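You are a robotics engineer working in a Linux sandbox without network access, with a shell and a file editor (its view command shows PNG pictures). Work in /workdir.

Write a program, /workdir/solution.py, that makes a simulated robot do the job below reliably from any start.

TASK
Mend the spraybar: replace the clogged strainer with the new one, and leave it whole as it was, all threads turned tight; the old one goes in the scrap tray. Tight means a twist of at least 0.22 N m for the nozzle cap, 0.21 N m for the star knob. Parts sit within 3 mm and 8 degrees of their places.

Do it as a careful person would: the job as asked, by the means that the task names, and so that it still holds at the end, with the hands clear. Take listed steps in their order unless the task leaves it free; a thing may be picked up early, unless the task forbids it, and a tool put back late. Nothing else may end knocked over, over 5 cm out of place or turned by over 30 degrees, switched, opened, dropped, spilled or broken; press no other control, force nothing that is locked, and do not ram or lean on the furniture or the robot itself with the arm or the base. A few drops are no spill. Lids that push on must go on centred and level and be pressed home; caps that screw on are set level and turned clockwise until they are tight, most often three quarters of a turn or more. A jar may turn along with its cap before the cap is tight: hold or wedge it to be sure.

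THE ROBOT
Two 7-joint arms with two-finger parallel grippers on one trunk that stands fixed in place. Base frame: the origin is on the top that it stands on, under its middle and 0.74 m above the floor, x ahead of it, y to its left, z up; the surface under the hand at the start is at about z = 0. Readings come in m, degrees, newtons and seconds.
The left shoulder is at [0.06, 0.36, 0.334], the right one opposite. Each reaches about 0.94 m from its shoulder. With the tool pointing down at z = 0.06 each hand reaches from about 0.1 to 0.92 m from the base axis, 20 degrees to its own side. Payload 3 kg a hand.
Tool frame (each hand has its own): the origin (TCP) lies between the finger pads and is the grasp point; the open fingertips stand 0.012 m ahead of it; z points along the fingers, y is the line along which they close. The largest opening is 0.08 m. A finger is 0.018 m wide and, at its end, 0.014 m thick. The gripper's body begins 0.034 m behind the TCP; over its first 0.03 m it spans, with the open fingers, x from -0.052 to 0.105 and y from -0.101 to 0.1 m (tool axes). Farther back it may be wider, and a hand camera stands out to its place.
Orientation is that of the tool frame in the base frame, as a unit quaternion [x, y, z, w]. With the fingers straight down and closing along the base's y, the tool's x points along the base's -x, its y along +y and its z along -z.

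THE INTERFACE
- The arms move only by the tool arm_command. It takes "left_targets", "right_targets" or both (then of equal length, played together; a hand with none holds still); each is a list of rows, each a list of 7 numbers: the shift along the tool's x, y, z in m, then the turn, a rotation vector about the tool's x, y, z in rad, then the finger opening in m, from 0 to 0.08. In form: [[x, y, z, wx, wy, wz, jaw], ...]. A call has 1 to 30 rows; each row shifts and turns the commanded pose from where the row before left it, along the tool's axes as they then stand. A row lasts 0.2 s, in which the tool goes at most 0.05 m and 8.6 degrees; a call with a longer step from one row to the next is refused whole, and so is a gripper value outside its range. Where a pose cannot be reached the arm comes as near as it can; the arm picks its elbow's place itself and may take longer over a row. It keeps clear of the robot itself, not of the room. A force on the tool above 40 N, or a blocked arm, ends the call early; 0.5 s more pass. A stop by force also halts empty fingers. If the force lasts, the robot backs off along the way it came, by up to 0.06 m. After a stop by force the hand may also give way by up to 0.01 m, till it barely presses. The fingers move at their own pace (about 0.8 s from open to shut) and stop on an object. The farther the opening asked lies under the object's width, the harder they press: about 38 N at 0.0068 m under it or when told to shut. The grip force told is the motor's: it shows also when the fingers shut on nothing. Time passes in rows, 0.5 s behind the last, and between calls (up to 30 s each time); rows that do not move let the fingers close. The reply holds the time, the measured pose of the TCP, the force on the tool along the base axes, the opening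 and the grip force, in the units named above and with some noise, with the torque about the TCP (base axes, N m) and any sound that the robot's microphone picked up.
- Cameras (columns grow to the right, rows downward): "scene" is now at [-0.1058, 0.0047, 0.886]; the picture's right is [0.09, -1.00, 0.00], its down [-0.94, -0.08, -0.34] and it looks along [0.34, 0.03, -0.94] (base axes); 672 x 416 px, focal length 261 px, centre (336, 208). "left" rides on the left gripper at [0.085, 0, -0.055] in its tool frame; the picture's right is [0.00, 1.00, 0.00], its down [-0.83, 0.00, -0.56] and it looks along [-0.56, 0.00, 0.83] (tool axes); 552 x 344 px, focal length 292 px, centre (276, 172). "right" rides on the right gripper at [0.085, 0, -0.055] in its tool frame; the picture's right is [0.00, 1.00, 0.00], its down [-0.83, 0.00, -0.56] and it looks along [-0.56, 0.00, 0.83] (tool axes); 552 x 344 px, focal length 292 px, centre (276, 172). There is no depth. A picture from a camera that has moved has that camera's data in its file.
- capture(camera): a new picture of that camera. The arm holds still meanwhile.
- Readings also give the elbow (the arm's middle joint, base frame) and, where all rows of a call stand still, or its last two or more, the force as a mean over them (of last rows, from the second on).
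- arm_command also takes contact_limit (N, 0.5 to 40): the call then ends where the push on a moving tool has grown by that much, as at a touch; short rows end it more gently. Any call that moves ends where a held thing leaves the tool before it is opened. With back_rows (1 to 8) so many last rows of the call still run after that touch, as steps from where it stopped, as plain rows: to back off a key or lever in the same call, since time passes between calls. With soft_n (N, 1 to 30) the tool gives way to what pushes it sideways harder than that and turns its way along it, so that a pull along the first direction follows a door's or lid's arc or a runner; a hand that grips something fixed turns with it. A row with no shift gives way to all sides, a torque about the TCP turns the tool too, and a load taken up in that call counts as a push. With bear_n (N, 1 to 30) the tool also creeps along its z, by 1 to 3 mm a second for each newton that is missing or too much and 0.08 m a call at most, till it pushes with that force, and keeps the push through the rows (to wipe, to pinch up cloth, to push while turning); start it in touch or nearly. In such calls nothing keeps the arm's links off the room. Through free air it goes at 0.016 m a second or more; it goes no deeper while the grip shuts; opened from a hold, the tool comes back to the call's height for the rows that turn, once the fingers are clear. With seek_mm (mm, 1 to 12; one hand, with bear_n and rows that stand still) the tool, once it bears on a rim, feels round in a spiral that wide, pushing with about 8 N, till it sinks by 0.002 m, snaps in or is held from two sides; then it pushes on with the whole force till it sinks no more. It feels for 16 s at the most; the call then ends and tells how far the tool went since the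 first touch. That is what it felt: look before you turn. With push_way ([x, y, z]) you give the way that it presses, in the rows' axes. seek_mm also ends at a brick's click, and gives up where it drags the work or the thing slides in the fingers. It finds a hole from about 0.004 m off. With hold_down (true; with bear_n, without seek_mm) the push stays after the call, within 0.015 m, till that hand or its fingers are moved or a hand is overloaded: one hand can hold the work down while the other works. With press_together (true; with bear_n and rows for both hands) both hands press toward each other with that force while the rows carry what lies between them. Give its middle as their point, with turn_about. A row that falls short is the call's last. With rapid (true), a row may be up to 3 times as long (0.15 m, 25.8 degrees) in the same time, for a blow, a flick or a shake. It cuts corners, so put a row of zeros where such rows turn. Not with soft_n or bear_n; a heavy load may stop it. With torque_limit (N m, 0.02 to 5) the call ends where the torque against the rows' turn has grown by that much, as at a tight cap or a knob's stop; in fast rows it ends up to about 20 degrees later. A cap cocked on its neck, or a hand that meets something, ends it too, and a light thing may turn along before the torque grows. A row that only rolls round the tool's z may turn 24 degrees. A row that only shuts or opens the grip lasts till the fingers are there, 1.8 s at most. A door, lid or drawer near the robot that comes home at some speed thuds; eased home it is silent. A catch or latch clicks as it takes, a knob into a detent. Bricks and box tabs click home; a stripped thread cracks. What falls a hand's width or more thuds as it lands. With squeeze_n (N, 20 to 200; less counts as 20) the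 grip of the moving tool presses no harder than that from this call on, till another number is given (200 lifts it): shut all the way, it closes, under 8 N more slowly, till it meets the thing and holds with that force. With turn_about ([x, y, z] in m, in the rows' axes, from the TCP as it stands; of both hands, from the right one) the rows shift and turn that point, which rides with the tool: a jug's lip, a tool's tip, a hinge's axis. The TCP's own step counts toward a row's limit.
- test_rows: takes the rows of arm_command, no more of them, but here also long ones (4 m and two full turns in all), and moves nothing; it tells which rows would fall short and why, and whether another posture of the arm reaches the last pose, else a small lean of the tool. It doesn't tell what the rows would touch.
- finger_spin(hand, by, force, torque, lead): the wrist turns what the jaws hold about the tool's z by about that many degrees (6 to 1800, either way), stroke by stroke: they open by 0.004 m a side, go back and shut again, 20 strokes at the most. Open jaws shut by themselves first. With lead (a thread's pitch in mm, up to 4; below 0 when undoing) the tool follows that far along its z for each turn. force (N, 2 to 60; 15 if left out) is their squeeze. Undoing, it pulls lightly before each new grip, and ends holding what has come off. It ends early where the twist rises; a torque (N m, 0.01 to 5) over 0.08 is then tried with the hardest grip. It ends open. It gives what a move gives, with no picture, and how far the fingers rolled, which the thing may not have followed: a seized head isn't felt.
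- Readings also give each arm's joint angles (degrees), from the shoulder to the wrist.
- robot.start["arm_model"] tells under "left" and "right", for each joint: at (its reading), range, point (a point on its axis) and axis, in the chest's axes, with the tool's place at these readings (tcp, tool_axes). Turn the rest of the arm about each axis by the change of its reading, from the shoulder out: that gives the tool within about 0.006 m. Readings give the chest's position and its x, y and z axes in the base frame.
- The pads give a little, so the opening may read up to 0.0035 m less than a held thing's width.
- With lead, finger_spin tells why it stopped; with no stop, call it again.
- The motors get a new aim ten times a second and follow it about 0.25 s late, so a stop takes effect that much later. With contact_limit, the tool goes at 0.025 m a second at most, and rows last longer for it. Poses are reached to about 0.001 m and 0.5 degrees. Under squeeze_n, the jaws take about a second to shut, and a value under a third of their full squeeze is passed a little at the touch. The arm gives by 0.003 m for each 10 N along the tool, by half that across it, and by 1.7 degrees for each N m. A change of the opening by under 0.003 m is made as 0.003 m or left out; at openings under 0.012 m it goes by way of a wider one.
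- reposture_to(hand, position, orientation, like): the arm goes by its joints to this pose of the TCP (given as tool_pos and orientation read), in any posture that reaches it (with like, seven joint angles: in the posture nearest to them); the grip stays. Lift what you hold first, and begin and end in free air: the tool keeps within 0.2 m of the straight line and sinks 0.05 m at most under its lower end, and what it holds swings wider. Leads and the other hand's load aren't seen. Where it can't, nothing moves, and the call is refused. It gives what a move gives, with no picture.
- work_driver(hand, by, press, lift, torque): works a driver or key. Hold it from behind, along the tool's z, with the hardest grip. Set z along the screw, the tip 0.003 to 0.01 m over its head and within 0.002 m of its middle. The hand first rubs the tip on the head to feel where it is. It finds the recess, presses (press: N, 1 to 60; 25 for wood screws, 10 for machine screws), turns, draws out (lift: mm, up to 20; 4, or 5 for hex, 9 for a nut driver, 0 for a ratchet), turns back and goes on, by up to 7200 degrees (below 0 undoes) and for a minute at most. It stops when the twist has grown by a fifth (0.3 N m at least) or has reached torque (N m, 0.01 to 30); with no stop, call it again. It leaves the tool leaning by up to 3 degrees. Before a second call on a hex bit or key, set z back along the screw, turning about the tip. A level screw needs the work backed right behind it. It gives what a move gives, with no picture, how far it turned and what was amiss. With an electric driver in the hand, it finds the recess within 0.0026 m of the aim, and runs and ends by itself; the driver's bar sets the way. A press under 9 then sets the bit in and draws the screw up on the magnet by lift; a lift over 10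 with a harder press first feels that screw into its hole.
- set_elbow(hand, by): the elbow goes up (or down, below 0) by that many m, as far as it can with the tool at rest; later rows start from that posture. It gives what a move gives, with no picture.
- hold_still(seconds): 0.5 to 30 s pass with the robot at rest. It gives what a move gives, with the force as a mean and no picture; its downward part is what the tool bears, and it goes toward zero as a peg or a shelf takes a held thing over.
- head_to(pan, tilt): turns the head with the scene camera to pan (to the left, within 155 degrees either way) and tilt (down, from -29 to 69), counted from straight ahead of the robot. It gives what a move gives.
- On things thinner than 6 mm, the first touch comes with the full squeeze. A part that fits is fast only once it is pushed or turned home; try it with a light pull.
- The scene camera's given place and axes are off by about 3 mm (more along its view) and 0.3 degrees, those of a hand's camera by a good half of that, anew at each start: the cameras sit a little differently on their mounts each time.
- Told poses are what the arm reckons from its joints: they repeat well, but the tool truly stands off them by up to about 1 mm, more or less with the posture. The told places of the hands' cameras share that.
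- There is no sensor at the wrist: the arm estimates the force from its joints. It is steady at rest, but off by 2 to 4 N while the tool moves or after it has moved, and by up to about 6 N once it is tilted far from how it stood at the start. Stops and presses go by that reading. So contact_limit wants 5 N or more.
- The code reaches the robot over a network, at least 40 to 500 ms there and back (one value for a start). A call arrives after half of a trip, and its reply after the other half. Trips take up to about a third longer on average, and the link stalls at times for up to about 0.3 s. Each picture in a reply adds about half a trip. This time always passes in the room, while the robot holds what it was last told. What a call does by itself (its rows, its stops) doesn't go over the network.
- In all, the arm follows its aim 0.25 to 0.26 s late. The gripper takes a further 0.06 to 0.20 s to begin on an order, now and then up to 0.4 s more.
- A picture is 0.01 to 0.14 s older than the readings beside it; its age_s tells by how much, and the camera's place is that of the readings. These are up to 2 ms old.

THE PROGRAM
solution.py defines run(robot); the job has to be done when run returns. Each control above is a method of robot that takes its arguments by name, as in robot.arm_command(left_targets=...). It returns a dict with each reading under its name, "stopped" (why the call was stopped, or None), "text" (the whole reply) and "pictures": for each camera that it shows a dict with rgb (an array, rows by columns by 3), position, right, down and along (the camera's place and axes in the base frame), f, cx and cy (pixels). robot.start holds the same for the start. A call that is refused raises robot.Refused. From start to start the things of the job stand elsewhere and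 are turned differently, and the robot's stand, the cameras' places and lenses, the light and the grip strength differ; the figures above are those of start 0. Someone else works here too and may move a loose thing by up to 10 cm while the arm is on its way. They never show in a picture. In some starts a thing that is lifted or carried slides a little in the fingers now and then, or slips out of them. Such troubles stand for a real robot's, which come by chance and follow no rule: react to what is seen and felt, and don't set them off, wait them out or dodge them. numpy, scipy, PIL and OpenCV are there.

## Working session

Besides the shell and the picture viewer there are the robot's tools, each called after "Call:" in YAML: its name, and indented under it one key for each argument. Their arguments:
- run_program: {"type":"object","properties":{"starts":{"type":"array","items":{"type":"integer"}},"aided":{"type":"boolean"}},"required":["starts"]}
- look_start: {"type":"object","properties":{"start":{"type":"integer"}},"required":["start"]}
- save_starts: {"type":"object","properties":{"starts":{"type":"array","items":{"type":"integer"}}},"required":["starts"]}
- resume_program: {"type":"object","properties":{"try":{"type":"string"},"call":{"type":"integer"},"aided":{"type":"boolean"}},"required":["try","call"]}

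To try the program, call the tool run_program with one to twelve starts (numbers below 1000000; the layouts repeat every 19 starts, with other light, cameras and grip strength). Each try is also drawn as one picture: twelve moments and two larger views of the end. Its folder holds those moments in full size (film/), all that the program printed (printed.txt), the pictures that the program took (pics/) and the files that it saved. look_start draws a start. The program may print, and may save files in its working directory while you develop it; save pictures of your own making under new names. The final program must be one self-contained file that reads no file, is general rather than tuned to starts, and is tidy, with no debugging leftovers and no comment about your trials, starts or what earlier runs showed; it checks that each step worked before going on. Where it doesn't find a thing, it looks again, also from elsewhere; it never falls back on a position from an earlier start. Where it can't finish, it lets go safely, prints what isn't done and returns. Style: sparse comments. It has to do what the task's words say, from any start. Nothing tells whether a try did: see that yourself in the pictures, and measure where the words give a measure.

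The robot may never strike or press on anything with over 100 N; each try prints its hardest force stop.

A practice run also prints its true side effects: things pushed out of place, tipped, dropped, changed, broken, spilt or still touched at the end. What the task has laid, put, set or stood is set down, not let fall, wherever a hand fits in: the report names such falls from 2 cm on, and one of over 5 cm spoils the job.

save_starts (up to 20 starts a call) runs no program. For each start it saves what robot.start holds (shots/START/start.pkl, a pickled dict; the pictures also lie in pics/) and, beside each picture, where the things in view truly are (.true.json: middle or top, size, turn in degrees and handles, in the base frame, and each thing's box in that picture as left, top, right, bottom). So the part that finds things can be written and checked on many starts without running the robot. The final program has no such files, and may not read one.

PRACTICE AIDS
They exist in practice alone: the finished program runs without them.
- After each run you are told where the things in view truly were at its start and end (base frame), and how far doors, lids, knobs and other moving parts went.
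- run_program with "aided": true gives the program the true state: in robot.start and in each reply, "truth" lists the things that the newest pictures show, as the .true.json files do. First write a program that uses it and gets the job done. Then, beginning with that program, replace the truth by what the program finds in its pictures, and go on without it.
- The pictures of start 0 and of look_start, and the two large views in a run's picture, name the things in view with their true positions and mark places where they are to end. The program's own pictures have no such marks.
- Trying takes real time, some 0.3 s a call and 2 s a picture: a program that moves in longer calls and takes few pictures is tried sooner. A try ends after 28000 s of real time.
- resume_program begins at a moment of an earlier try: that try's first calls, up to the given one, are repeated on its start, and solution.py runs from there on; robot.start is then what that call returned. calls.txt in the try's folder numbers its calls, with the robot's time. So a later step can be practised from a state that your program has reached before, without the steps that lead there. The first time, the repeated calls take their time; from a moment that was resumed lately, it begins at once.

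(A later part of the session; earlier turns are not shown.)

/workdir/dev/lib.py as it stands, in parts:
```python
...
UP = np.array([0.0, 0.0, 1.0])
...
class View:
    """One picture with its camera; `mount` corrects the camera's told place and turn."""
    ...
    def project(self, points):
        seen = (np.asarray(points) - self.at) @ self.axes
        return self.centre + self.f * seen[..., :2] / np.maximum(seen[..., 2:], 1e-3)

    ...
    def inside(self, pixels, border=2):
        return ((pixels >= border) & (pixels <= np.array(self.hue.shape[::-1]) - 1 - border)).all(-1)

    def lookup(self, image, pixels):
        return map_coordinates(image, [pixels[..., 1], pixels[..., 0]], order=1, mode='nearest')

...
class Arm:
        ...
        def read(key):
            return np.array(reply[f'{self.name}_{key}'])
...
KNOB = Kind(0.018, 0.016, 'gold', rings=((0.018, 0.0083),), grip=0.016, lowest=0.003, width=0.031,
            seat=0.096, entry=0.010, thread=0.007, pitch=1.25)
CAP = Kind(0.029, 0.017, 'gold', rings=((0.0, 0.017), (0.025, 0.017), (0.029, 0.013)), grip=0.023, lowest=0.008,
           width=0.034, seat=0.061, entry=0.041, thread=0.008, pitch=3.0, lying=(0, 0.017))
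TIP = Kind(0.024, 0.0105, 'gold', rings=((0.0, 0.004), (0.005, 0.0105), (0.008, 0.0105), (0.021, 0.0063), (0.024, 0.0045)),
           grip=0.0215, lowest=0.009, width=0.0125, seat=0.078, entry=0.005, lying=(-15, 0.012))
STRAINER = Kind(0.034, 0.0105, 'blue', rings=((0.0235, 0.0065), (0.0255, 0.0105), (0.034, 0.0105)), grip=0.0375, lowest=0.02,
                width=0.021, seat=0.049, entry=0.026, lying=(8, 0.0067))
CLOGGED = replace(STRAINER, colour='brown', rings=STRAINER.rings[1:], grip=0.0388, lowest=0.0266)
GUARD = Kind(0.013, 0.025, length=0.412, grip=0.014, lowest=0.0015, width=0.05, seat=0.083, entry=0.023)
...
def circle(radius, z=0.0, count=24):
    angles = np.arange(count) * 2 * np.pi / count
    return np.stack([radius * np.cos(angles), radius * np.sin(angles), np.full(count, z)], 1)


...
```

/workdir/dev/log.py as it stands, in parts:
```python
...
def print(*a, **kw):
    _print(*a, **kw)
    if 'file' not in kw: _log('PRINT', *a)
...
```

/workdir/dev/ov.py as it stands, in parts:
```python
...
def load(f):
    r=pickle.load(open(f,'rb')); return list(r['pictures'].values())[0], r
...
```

View /tmp/a.png

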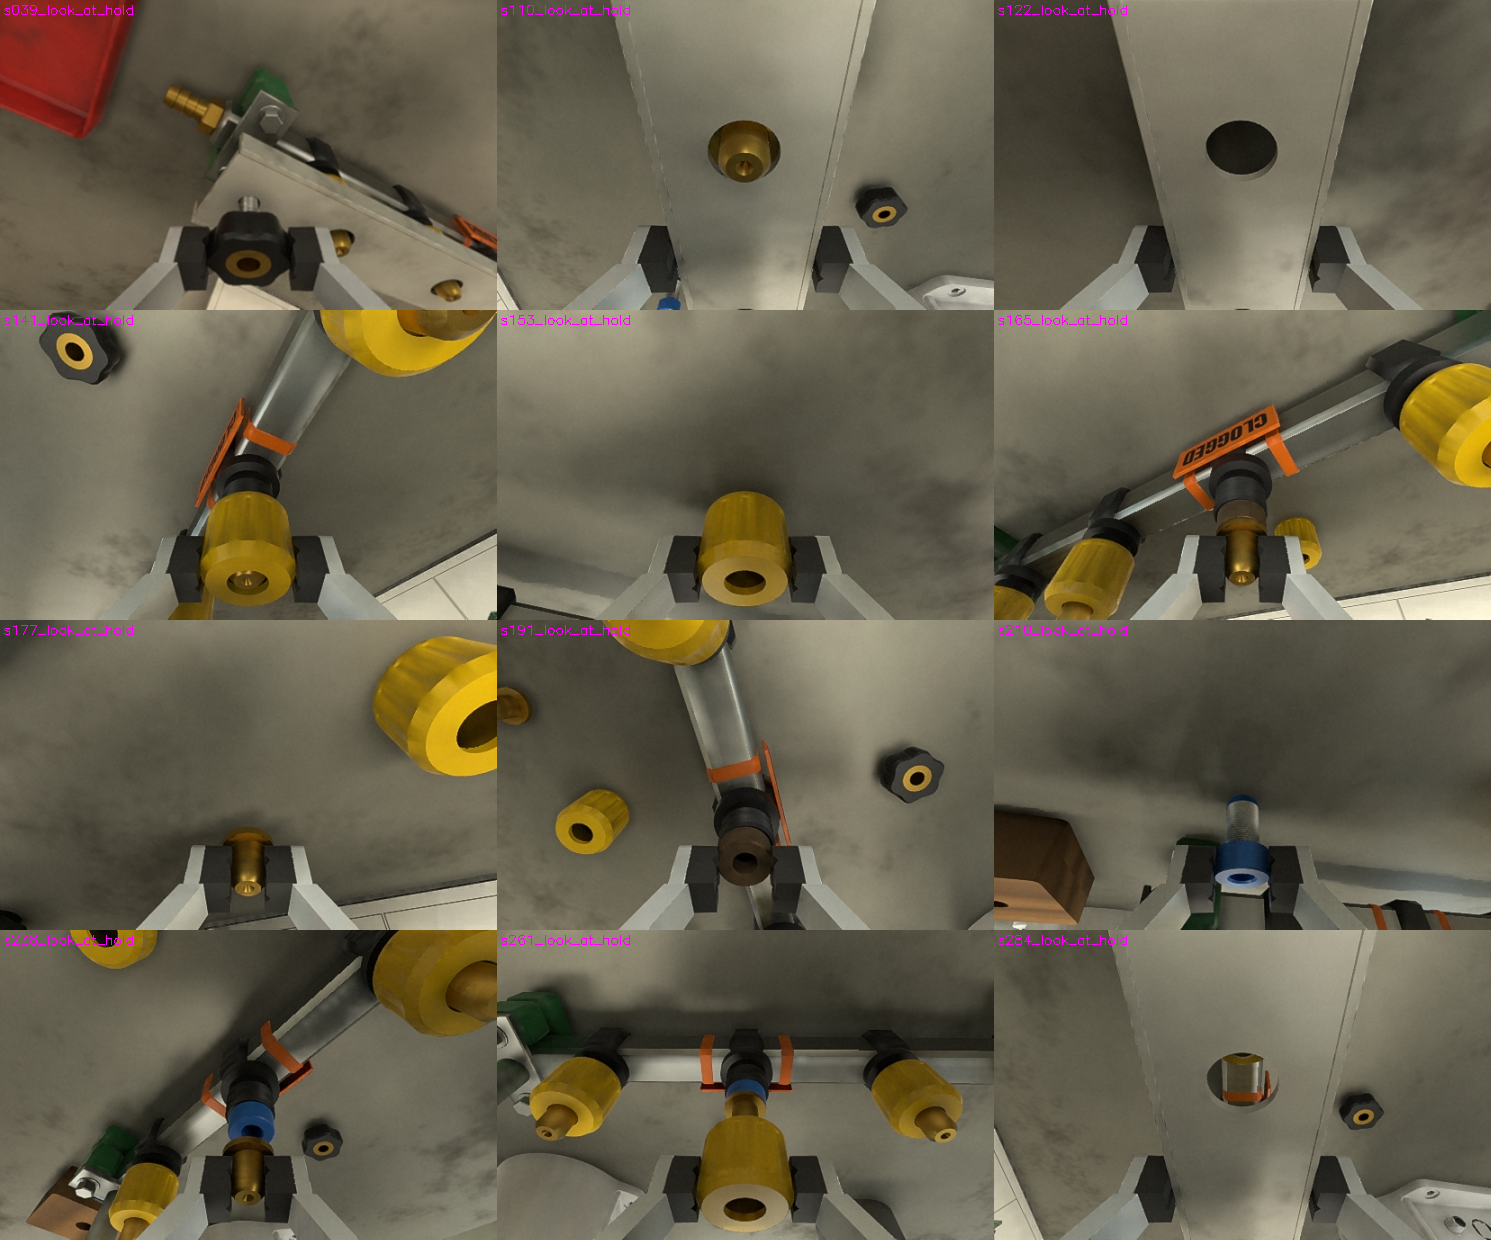

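```bash
cd /workdir/runs; grep -E "hold|PRINT|slip|left the" 022_start18/log.txt | cut -c1-230; echo; grep -E "hold|PRINT|slip|left the|spot" 022_start4/log.txt | cut -c1-250; cat 022_start4/printed.txt | tail -20
```

```text
[39  230] hold right knob l [0.261 0.011 0.122] yaw 35 tilt 0 q [ 34   1  26 156  -1  23  96] op 0.0306 true-belief [-0.7  0.7 -1. ] tilt 1/0 yaw -40.0/-90 fit [-0.1, -2.6, -2.8, 0.49] 
[51  235] hold right knob l [ 0.38  -0.02   0.027] yaw 35 tilt -0 q [ 35  28  12 135 -19  18  99] op 0.0303 true-belief [-0.  1. -2.] tilt 1/0 yaw -40.0/-90 fit [-1.4, -2.2, -3.4, 0.81] 
[86  577] hold left knob r [0.26  0.388 0.126] yaw -83 tilt -1 q [  54   63   37   60  -36   68 -188] op 0.0303 true-belief [ 0.4 -0.1  3.2] tilt 0/0 yaw -69.0/-90 fit [0.8, 1.8, -1.4, 0.39] 
[99  590] hold left knob r [0.161 0.16  0.027] yaw 7 tilt -1 q [ 75  30   3 129  -7  20  77] op 0.0303 true-belief [1.  0.2 7. ] tilt 2/0 yaw 21.0/0 fit [2.9, 4.2, 1.5, 0.47] 
[113  606] hold guard r [0.261 0.2   0.097] yaw 90 tilt 0 q [ 53  29  17 117 -14  36 -10] op 0.0496 true-belief [-0.9 -0.3  0.5] tilt 0/0 yaw -90.0/-90 fit [2.9, 4.2, 1.5, 0.47] 
[126  617] hold guard r [ 0.482 -0.199  0.026] yaw 91 tilt 0 q [ 22  24  -1 144   1  12 -70] op 0.0493 true-belief [-1.3 -0.3  6.4] tilt 0/0 yaw -89.0/-90 fit [2.9, 4.2, 1.5, 0.47] 
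[146  722] hold cap r [0.26  0.245 0.097] yaw -70 tilt 0 q [  26   49   51  104  -50   51 -188] op 0.0333 true-belief [-0.2 -0.1  1.6] tilt 1/0 yaw 169.0/-90 fit [1.8, -1.6, -0.1, 0.76] 
[159  735] hold cap r [0.16  0.08  0.034] yaw -10 tilt 0 q [ 67  22   8 145 -11  12  95] op 0.0333 true-belief [0.2 0.2 2. ] tilt 1/0 yaw -130.0/-30 fit [1.7, -1.5, 0.4, 0.34] 
[173  755] hold tip r [0.26  0.244 0.099] yaw -105 tilt -0 q [  28   48   49  105  -47   51 -155] op 0.0122 true-belief [ 0.6 -0.1  0. ] tilt 0/0 yaw -90.0/-90 fit [1.9, -1.8, 1.1, 0.38] 
[185  762] hold tip r [ 0.14  -0.     0.032] yaw 165 tilt -0 q [ 38  20  28 155 -51  12 -50] op 0.0119 true-belief [0.5 0.5 1.9] tilt 0/0 yaw 178.0/180 fit [0.2, 1.7, 0.4, 0.63] 
[199  778] hold clogged strainer r [0.26  0.244 0.088] yaw -105 tilt 0 q [  28   49   49  105  -48   50 -154] op 0.0201 true-belief [ 0.6 -0.3  0. ] tilt 0/0 yaw -90.0/-90 fit [3.0, -1.7, -1.2, 0.34] 
[203  786] hold clogged strainer r [ 0.292 -0.113  0.055] yaw 75 tilt -0 q [ 19   9  20 164 -27   8  -9] op 0.0197 true-belief [0.3 0.3 1.7] tilt 1/0 yaw 90.0/90 fit [12.8, -3.5, -20.8, 0.89] 
[220  812] hold new strainer l [0.154 0.493 0.035] yaw 75 tilt 45 q [-25  15 -31 165  26  50  -9] op 0.0204 true-belief [ 0.6 -0.1  0.6] tilt 1/0 yaw 124.0/180 fit [2.9, -1.9, -0.9, 0.86] 
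[224  817] hold new strainer l [0.263 0.244 0.116] yaw 0 tilt 45 q [ 17   0   3 157  15  66   8] op 0.0204 true-belief [0.  1.1 0.7] tilt 0/0 yaw 49.0/105 fit [1.0, 0.0, 1.8, 0.62] 
[248  850] hold tip r [ 0.14  -0.001  0.021] yaw 150 tilt 0 q [ 69  19   4 158 -21   4 -56] op 0.0119 true-belief [ 0.1 -0.1  0. ] tilt 0/0 yaw 178.0/-180 fit [0.6, -0.9, -0.1, 0.3] 
[252  855] hold tip r [0.26  0.244 0.111] yaw -120 tilt 0 q [  45   36   28  107  -24   43 -152] op 0.0119 true-belief [ 0.6 -0.2 -0.6] tilt 0/0 yaw -92.0/-90 fit [11.3, -12.4, -0.8, 1.05] 
[272  879] hold cap r [0.161 0.08  0.023] yaw -15 tilt 0 q [ 84  24  -5 144  11  12  84] op 0.0333 true-belief [ 1.5  0.2 -0.5] tilt 0/0 yaw -131.0/-30 fit [2.8, -3.6, 0.7, 0.37] 
[276  883] hold cap r [0.258 0.246 0.132] yaw 1 tilt 0 q [ 79  30  -8 108   6  42  67] op 0.0333 true-belief [1.6 0.4 0. ] tilt 0/0 yaw -116.0/-15 fit [11.0, -5.4, -7.1, 1.15] 
[297 1027] hold guard r [ 0.482 -0.199  0.014] yaw 90 tilt 0 q [  4  27  12 142 -26  13 -50] op 0.0496 true-belief [-1.1 -0.3 -0.5] tilt 0/0 yaw -89.0/-89 fit [11.0, -5.4, -7.1, 1.15] 
[302 1036] hold guard r [0.262 0.201 0.125] yaw 90 tilt 1 q [ 34  32  38 116 -28  43  -1] op 0.0493 true-belief [-1.2 -0.4  7.1] tilt 0/0 yaw -90.0/-90 fit [11.0, -5.4, -7.1, 1.15] 
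[308 1060] PRINT Not done: the guard does not go in

[16   31] spot tray True [ 0.308 -0.238  0.   ] 
[16   31] spot block True [0.297 0.39  0.   ] 
[16   31] spot new strainer True [0.207 0.079 0.   ] 
[39  239] hold right knob l [ 0.31  -0.088  0.124] yaw 70 tilt 0 q [ 93  17 -31 134  17  32 119] op 0.0310 true-belief [-0.2  0.   0.5] tilt 0/0 yaw -50.0/-90 fit [-0.1, -0.0, -0.3, 0.84] 
[52  253] hold right knob l [ 0.42  -0.12   0.027] yaw 131 tilt 0 q [  36   39   16  114  -20   30 -163] op 0.0309 true-belief [-0.3 -0.1  0.1] tilt 0/0 yaw 11.0/-30 fit [-0.5, -0.5, -0.4, 0.32] 
[56  258] spot right knob True [ 0.419 -0.119  0.   ] true-belief [ 0.5 -0.7  0. ] tilt 0/0 yaw 11.0/-30
[85  487] hold left knob r [0.312 0.287 0.124] yaw -72 tilt -0 q [  30   54   50   89  -47   60 -194] op 0.0304 true-belief [ 0.9 -0.3 -0.3] tilt 1/0 yaw 1.0/-90 fit [1.2, -1.9, -0.7, 0.1] 
[98  500] hold left knob r [0.2   0.2   0.026] yaw -12 tilt 0 q [ 71  35   4 119  -6  26  92] op 0.0303 true-belief [ 1.3 -0.1  0.3] tilt 1/0 yaw 62.0/-30 fit [-0.2, -0.8, -1.5, 0.62] 
[102  505] spot left knob True [0.2 0.2 0. ] true-belief [-1.4  0.6  0. ] tilt 0/0 yaw 62.0/-30
[112  519] hold guard r [0.31  0.1   0.098] yaw 90 tilt 0 q [ 39  21  21 132 -15  30 -18] op 0.0496 true-belief [-0.5  0.8  0.5] tilt 0/0 yaw -90.0/-90 fit [-0.2, -0.8, -1.5, 0.62] 
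[124  526] hold guard r [ 0.479 -0.038  0.028] yaw 120 tilt 1 q [ 21  31  14 129 -20  23 -68] op 0.0496 true-belief [ 0.1 -0.3  0.5] tilt 0/0 yaw -60.0/-60 fit [-0.2, -0.8, -1.5, 0.62] 
[128  531] spot guard True [ 0.48 -0.04  0.  ] true-belief [-0.4  1.6  0.5] tilt 0/0 yaw -60.0/-60
[131  536] spot new strainer True [0.209 0.078 0.   ] true-belief [ 1.4 -0.1  0. ] tilt 0/0 yaw 91.0/-180
[143  616] hold cap r [0.31  0.145 0.097] yaw -65 tilt -0 q [   5   46   60  120  -55   48 -196] op 0.0330 true-belief [ 0.6 -0.2  0.2] tilt 0/0 yaw -170.0/-90 fit [2.2, -3.1, -1.3, 0.6] 
[156  630] hold cap r [0.46  0.16  0.034] yaw 26 tilt 0 q [ 45  44   8 100 -10  37  33] op 0.0329 true-belief [0.6 1.3 0.9] tilt 0/0 yaw -80.0/0 fit [2.2, -2.7, 1.4, 0.19] 
[160  635] spot cap True [0.46  0.161 0.   ] true-belief [-1.2  0.   0.5] tilt 0/0 yaw -80.0/-0
[170  646] hold tip r [0.311 0.145 0.099] yaw 15 tilt 0 q [ 53  24  10 124  -7  32  53] op 0.0123 true-belief [0.7 1.  0. ] tilt 0/0 yaw -89.0/-90 fit [10.8, -10.5, -1.6, 1.79] 
[182  653] hold tip r [0.119 0.16  0.035] yaw 105 tilt 0 q [ 55  32  25 129 -30  25   0] op 0.0123 true-belief [-0.5  1.   0.2] tilt 0/0 yaw 1.0/-0 fit [0.9, -1.7, 0.2, 0.65] 
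[186  658] spot tip True [0.118 0.16  0.   ] true-belief [-0.5  0.   0. ] tilt 0/0 yaw 0.0/-0
[196  671] hold clogged strainer r [0.312 0.146 0.089] yaw 60 tilt 8 q [ 44  30  20 117 -13  44  12] op 0.0196 true-belief [0.3 0.9 0. ] tilt 0/0 yaw -89.0/-90 fit [3.0, -1.7, -3.2, 0.32] 
[200  677] hold clogged strainer r [ 0.339 -0.238  0.057] yaw 30 tilt 8 q [ 17   5   6 167  -5  17  -2] op 0.0196 true-belief [-0.5 -0.1  0.4] tilt 0/0 yaw -119.0/-120 fit [18.4, -9.5, -16.8, 1.29] 
[204  682] spot clogged strainer False
[207  688] spot new strainer True [0.21  0.077 0.   ] true-belief [-0.1  0.7  0. ] tilt 0/0 yaw 91.0/-180
[215  696] hold new strainer r [0.21  0.077 0.038] yaw 15 tilt 0 q [ 50  24  17 142 -24  16  73] op 0.0201 true-belief [-0.   1.1  0. ] tilt 0/0 yaw 91.0/-180 fit [3.6, -3.2, -1.2, 0.23] 
[219  700] hold new strainer r [0.311 0.144 0.12 ] yaw -0 tilt 0 q [ 44  22  19 125 -12  34  72] op 0.0201 true-belief [ 0.   0.4 -0.5] tilt 1/1 yaw 76.0/165 fit [2.8, -2.4, -1.7, 0.2] 
[230  715] spot tip True [0.119 0.16  0.   ] true-belief [-0.7 -0.1  0. ] tilt 0/0 yaw 0.0/-0
[238  724] hold tip r [0.119 0.16  0.021] yaw 90 tilt -0 q [ 51  36  28 128 -40  25  22] op 0.0122 true-belief [0.1 1.  0. ] tilt 1/0 yaw 0.0/-0 fit [1.6, -1.7, 0.7, 0.68] 
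[241  725]    ! go go_best ['stopped in row 13 (right hand): the held thing left the tool; the commanded pose is now the measured one']
[241  728] PRINT the tip slipped out
[245  732] spot tip True [0.229 0.205 0.012] true-belief [-1.4  0.2  0.1] tilt 106/105 yaw 174.0/-50
[245  732] spot tray False
[245  732] spot block True [0.303 0.391 0.   ] true-belief [-3.1 -1.3  0. ] tilt 0/0 yaw -90.0/-179
[245  732] PRINT Not done: no hand fits at the tip
the tip slipped out
Not done: no hand fits at the tip
```

```bash
cd /workdir/runs; cat > /tmp/z.py <<'E'
import sys,pickle,numpy as np,cv2
from PIL import Image
ims=[]
for f in sys.argv[2:]:
    r=pickle.load(open(f,'rb')); pic=list(r['pictures'].values())[0]
    x0,y0,x1,y1=eval(sys.argv[1])
    im=cv2.resize(np.ascontiguousarray(pic['rgb'][y0:y1,x0:x1]),None,fx=3,fy=3,interpolation=cv2.INTER_CUBIC)
    cv2.putText(im,f.split('/')[-1][:-4],(3,14),0,.45,(255,0,255),1); ims.append(im)
while len(ims)%4: ims.append(ims[0]*0)
Image.fromarray(np.vstack([np.hstack(ims[i:i+4]) for i in range(0,len(ims),4)])).save('/tmp/a.png')
E
python /tmp/z.py "(216,170,336,344)" 022_start7/s177* 022_start7/s246* 022_start7/s226* 022_start7/s222* 022_start7/s039* 022_start7/s269* 022_start7/s317* 022_start7/s199*; grep -n "seek\|felt\|spiral" -r 022_start18/log.txt 022_start18/calls.txt | cut -c1-400; tail -5 022_start18/log.txt | cut -c1-400
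```

```text
[302 1036] hold guard r [0.262 0.201 0.125] yaw 90 tilt 1 q [ 34  32  38 116 -28  43  -1] op 0.0493 true-belief [-1.2 -0.4  7.1] tilt 0/0 yaw -90.0/-90 fit [11.0, -5.4, -7.1, 1.15] 
[307 1040]    ! move seat ["stopped in row 12 (right hand): the force on the tool changed by as much as was asked; the commanded pose now lies on the row's line, as far along as "]
[308 1043]    ! seat outer ['the right tool went since the first touch: [-0.0015, 0.0003, -0.0012]']
[308 1060] PRINT Not done: the guard does not go in
[308 1060] cpu 18 s
```

View /tmp/a.png

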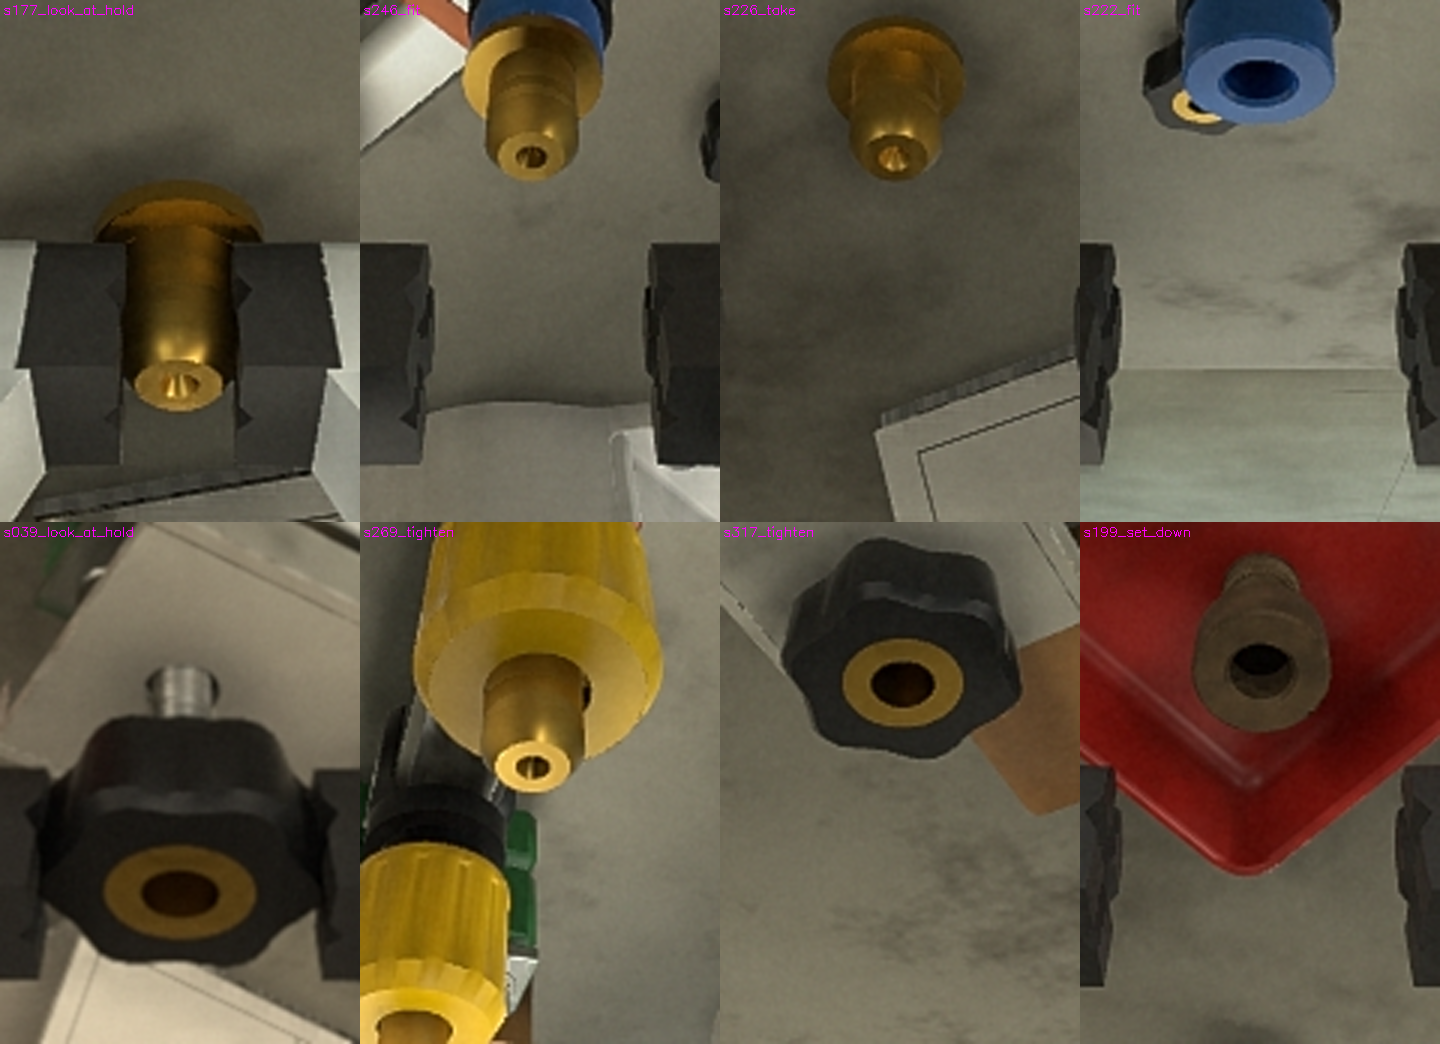

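```bash
cd /workdir/dev; export OMP_NUM_THREADS=1; cat > /tmp/data.py <<'E'
import sys,glob,pickle; sys.path.insert(0,'/workdir/dev')
from lib import *
np.set_printoptions(precision=2,suppress=True,linewidth=200)
TRUE={'right knob': 'star knob', 'left knob': 'star knob', 'guard': 'nozzle guard', 'cap': 'nozzle cap', 'tip': 'brass tip','clogged strainer': 'clogged strainer', 'new strainer': 'new strainer'}
KINDS={'right knob':KNOB,'left knob':KNOB,'guard':GUARD,'cap':CAP,'tip':TIP,'clogged strainer':CLOGGED,'new strainer':STRAINER}
def load(f):
    r=pickle.load(open(f,'rb')); s=r['state']; pic=list(r['pictures'].values())[0]
    return r,s,View(pic,s['gain'],np.zeros(6) if s['mount'] is None else s['mount'])
def true_of(r,name,near):
    c=[t for t in r.get('truth') or [] if t['name']==TRUE[name] and 'centre' in t]
    return min(c,key=lambda t:np.linalg.norm(t['centre']-near),default=None)
E
cat > /tmp/rings.py <<'E'
exec(open('/tmp/data.py').read())
from PIL import Image
maps={}
rs=np.arange(1,19,.2)*1e-3
for f in sorted(glob.glob('/workdir/runs/022*/s*.pkl')):
    r,s,v=load(f)
    if s['mount'] is None: continue
    for name,(foot,axes,m,seat) in s['parts'].items():
        if name not in KINDS or name=='guard' or foot is None: continue
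        if s['held']==name: foot=s['p']+s['R']@s['hold'][0]
        k=KINDS[name]; t=true_of(r,name,foot+UP*k.height/2)
        if t is None or t['tilt']>1 or np.linalg.norm(t['centre']-foot-UP*k.height/2)>.009: continue
        c=np.array(t['centre'])
        if np.linalg.norm(c-v.at)>.15 or not v.inside(v.project(c),50): continue
        if m and name in('tip','clogged strainer','new strainer') and s['parts']['cap'][2]: continue
        zs=np.arange(-2,k.height*1e3+3,.2)*1e-3
        n=circle(1,0,24); P=c-UP*k.height/2+zs[:,None,None,None]*UP+rs[None,:,None,None]*n
        px=v.project(P); a=v.project(P+1e-4*n)-px; a/=np.linalg.norm(a,axis=-1,keepdims=True)
        tang=v.project(P+1e-4*np.cross(UP,n))-px; a=tang[...,::-1]*[1,-1]; a/=np.linalg.norm(a,axis=-1,keepdims=True)
        i,o=(np.stack([v.lookup(v.rgb[...,ch],px+w*1.2*a) for ch in range(3)],-1) for w in(-1,1))
        st=np.tanh(np.linalg.norm(i-o,axis=-1)/(np.linalg.norm(i+o,axis=-1)+.1)/.12)
        front=(n@(v.at-c))>0
        maps.setdefault(name.split()[-1] if 'knob' in name else name,[]).append(np.stack([st.mean(-1),st[...,front].mean(-1)]))
ims=[]
for name,M in maps.items():
    m=np.mean(M,0); print(name,len(M))
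    for which in(0,1):
        a=m[which]; pk=np.argwhere((a==cv2.dilate(a,np.ones((9,7))))&(a>.35))
        print('  ','all' if which==0 else 'front',[(round(-2+.2*z,1),round(rs[q]*1e3,1),round(float(a[z,q]),2)) for z,q in sorted(pk.tolist(),key=lambda k:-a[k[0],k[1]])[:9]])
        im=np.zeros((200,a.shape[1]+3)); im[:len(a),:-3]=a; ims.append(im[::-1])
Image.fromarray(cv2.resize((np.hstack(ims)*255).astype(np.uint8),None,fx=1.7,fy=1.7)).save('/tmp/a.png')
E
python /tmp/rings.py 2>&1 | sed 's/np.float64//g'
```

```text
knob 32
   all [(18.8, (4.2), 0.92), (18.8, (8.4), 0.87), (15.8, (1.0), 0.64), (20.8, (6.0), 0.59), (18.2, (15.2), 0.59), (16.8, (6.4), 0.58), (17.0, (16.4), 0.58), (6.8, (15.6), 0.53), (13.2, (1.0), 0.52)]
   front [(18.8, (4.2), 0.94), (18.8, (8.4), 0.87), (6.8, (15.4), 0.67), (19.6, (16.2), 0.56), (16.8, (16.4), 0.55), (13.6, (1.0), 0.53), (9.6, (1.0), 0.45), (20.8, (1.0), 0.45), (8.6, (8.2), 0.37)]
cap 24
   all [(29.4, (6.8), 0.6), (28.2, (6.0), 0.6), (2.0, (17.4), 0.5), (26.2, (17.4), 0.5), (29.8, (14.8), 0.45), (26.0, (1.0), 0.44), (25.0, (2.2), 0.4), (31.0, (1.8), 0.4), (31.8, (3.4), 0.38)]
   front [(1.4, (17.2), 0.77), (29.8, (7.0), 0.74), (26.2, (17.4), 0.51), (26.8, (1.2), 0.47), (31.8, (3.0), 0.38), (30.6, (1.2), 0.38), (31.2, (15.8), 0.36), (20.2, (17.6), 0.35)]
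tip 21
   all [(24.6, (2.0), 0.63), (24.8, (4.6), 0.63), (5.4, (10.4), 0.59), (23.0, (6.0), 0.58), (18.4, (6.6), 0.56), (8.2, (10.6), 0.53), (8.8, (6.6), 0.53), (26.0, (3.2), 0.52), (20.8, (4.6), 0.51)]
   front [(5.4, (10.2), 0.8), (24.6, (2.0), 0.67), (25.0, (4.8), 0.63), (25.8, (5.8), 0.61), (9.0, (6.8), 0.61), (22.8, (1.0), 0.57), (23.4, (6.4), 0.54), (16.6, (6.6), 0.54), (17.2, (17.0), 0.51)]
clogged strainer 12
   all [(34.2, (4.6), 0.71), (31.0, (1.8), 0.6), (34.6, (10.4), 0.58), (25.4, (10.8), 0.54), (34.0, (1.8), 0.49), (4.4, (7.6), 0.47), (5.6, (8.0), 0.46), (26.8, (1.0), 0.45), (36.8, (7.4), 0.44)]
   front [(34.4, (4.8), 0.79), (4.0, (7.2), 0.66), (25.8, (11.0), 0.63), (33.4, (1.2), 0.59), (35.0, (10.6), 0.51), (36.4, (10.8), 0.5), (27.2, (1.0), 0.49), (10.2, (11.6), 0.49), (11.8, (12.6), 0.48)]
new strainer 16
   all [(34.2, (4.6), 0.68), (34.4, (10.4), 0.67), (24.6, (11.0), 0.62), (30.2, (1.0), 0.53), (36.0, (1.0), 0.48), (2.0, (7.6), 0.47), (4.4, (11.8), 0.45), (7.4, (11.4), 0.45), (2.0, (16.0), 0.45)]
   front [(24.6, (11.0), 0.8), (34.4, (10.4), 0.74), (34.2, (4.6), 0.72), (31.0, (1.8), 0.59), (2.0, (7.6), 0.58), (7.8, (11.8), 0.57), (6.0, (9.8), 0.56), (3.8, (11.8), 0.55), (-1.4, (9.2), 0.51)]
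```

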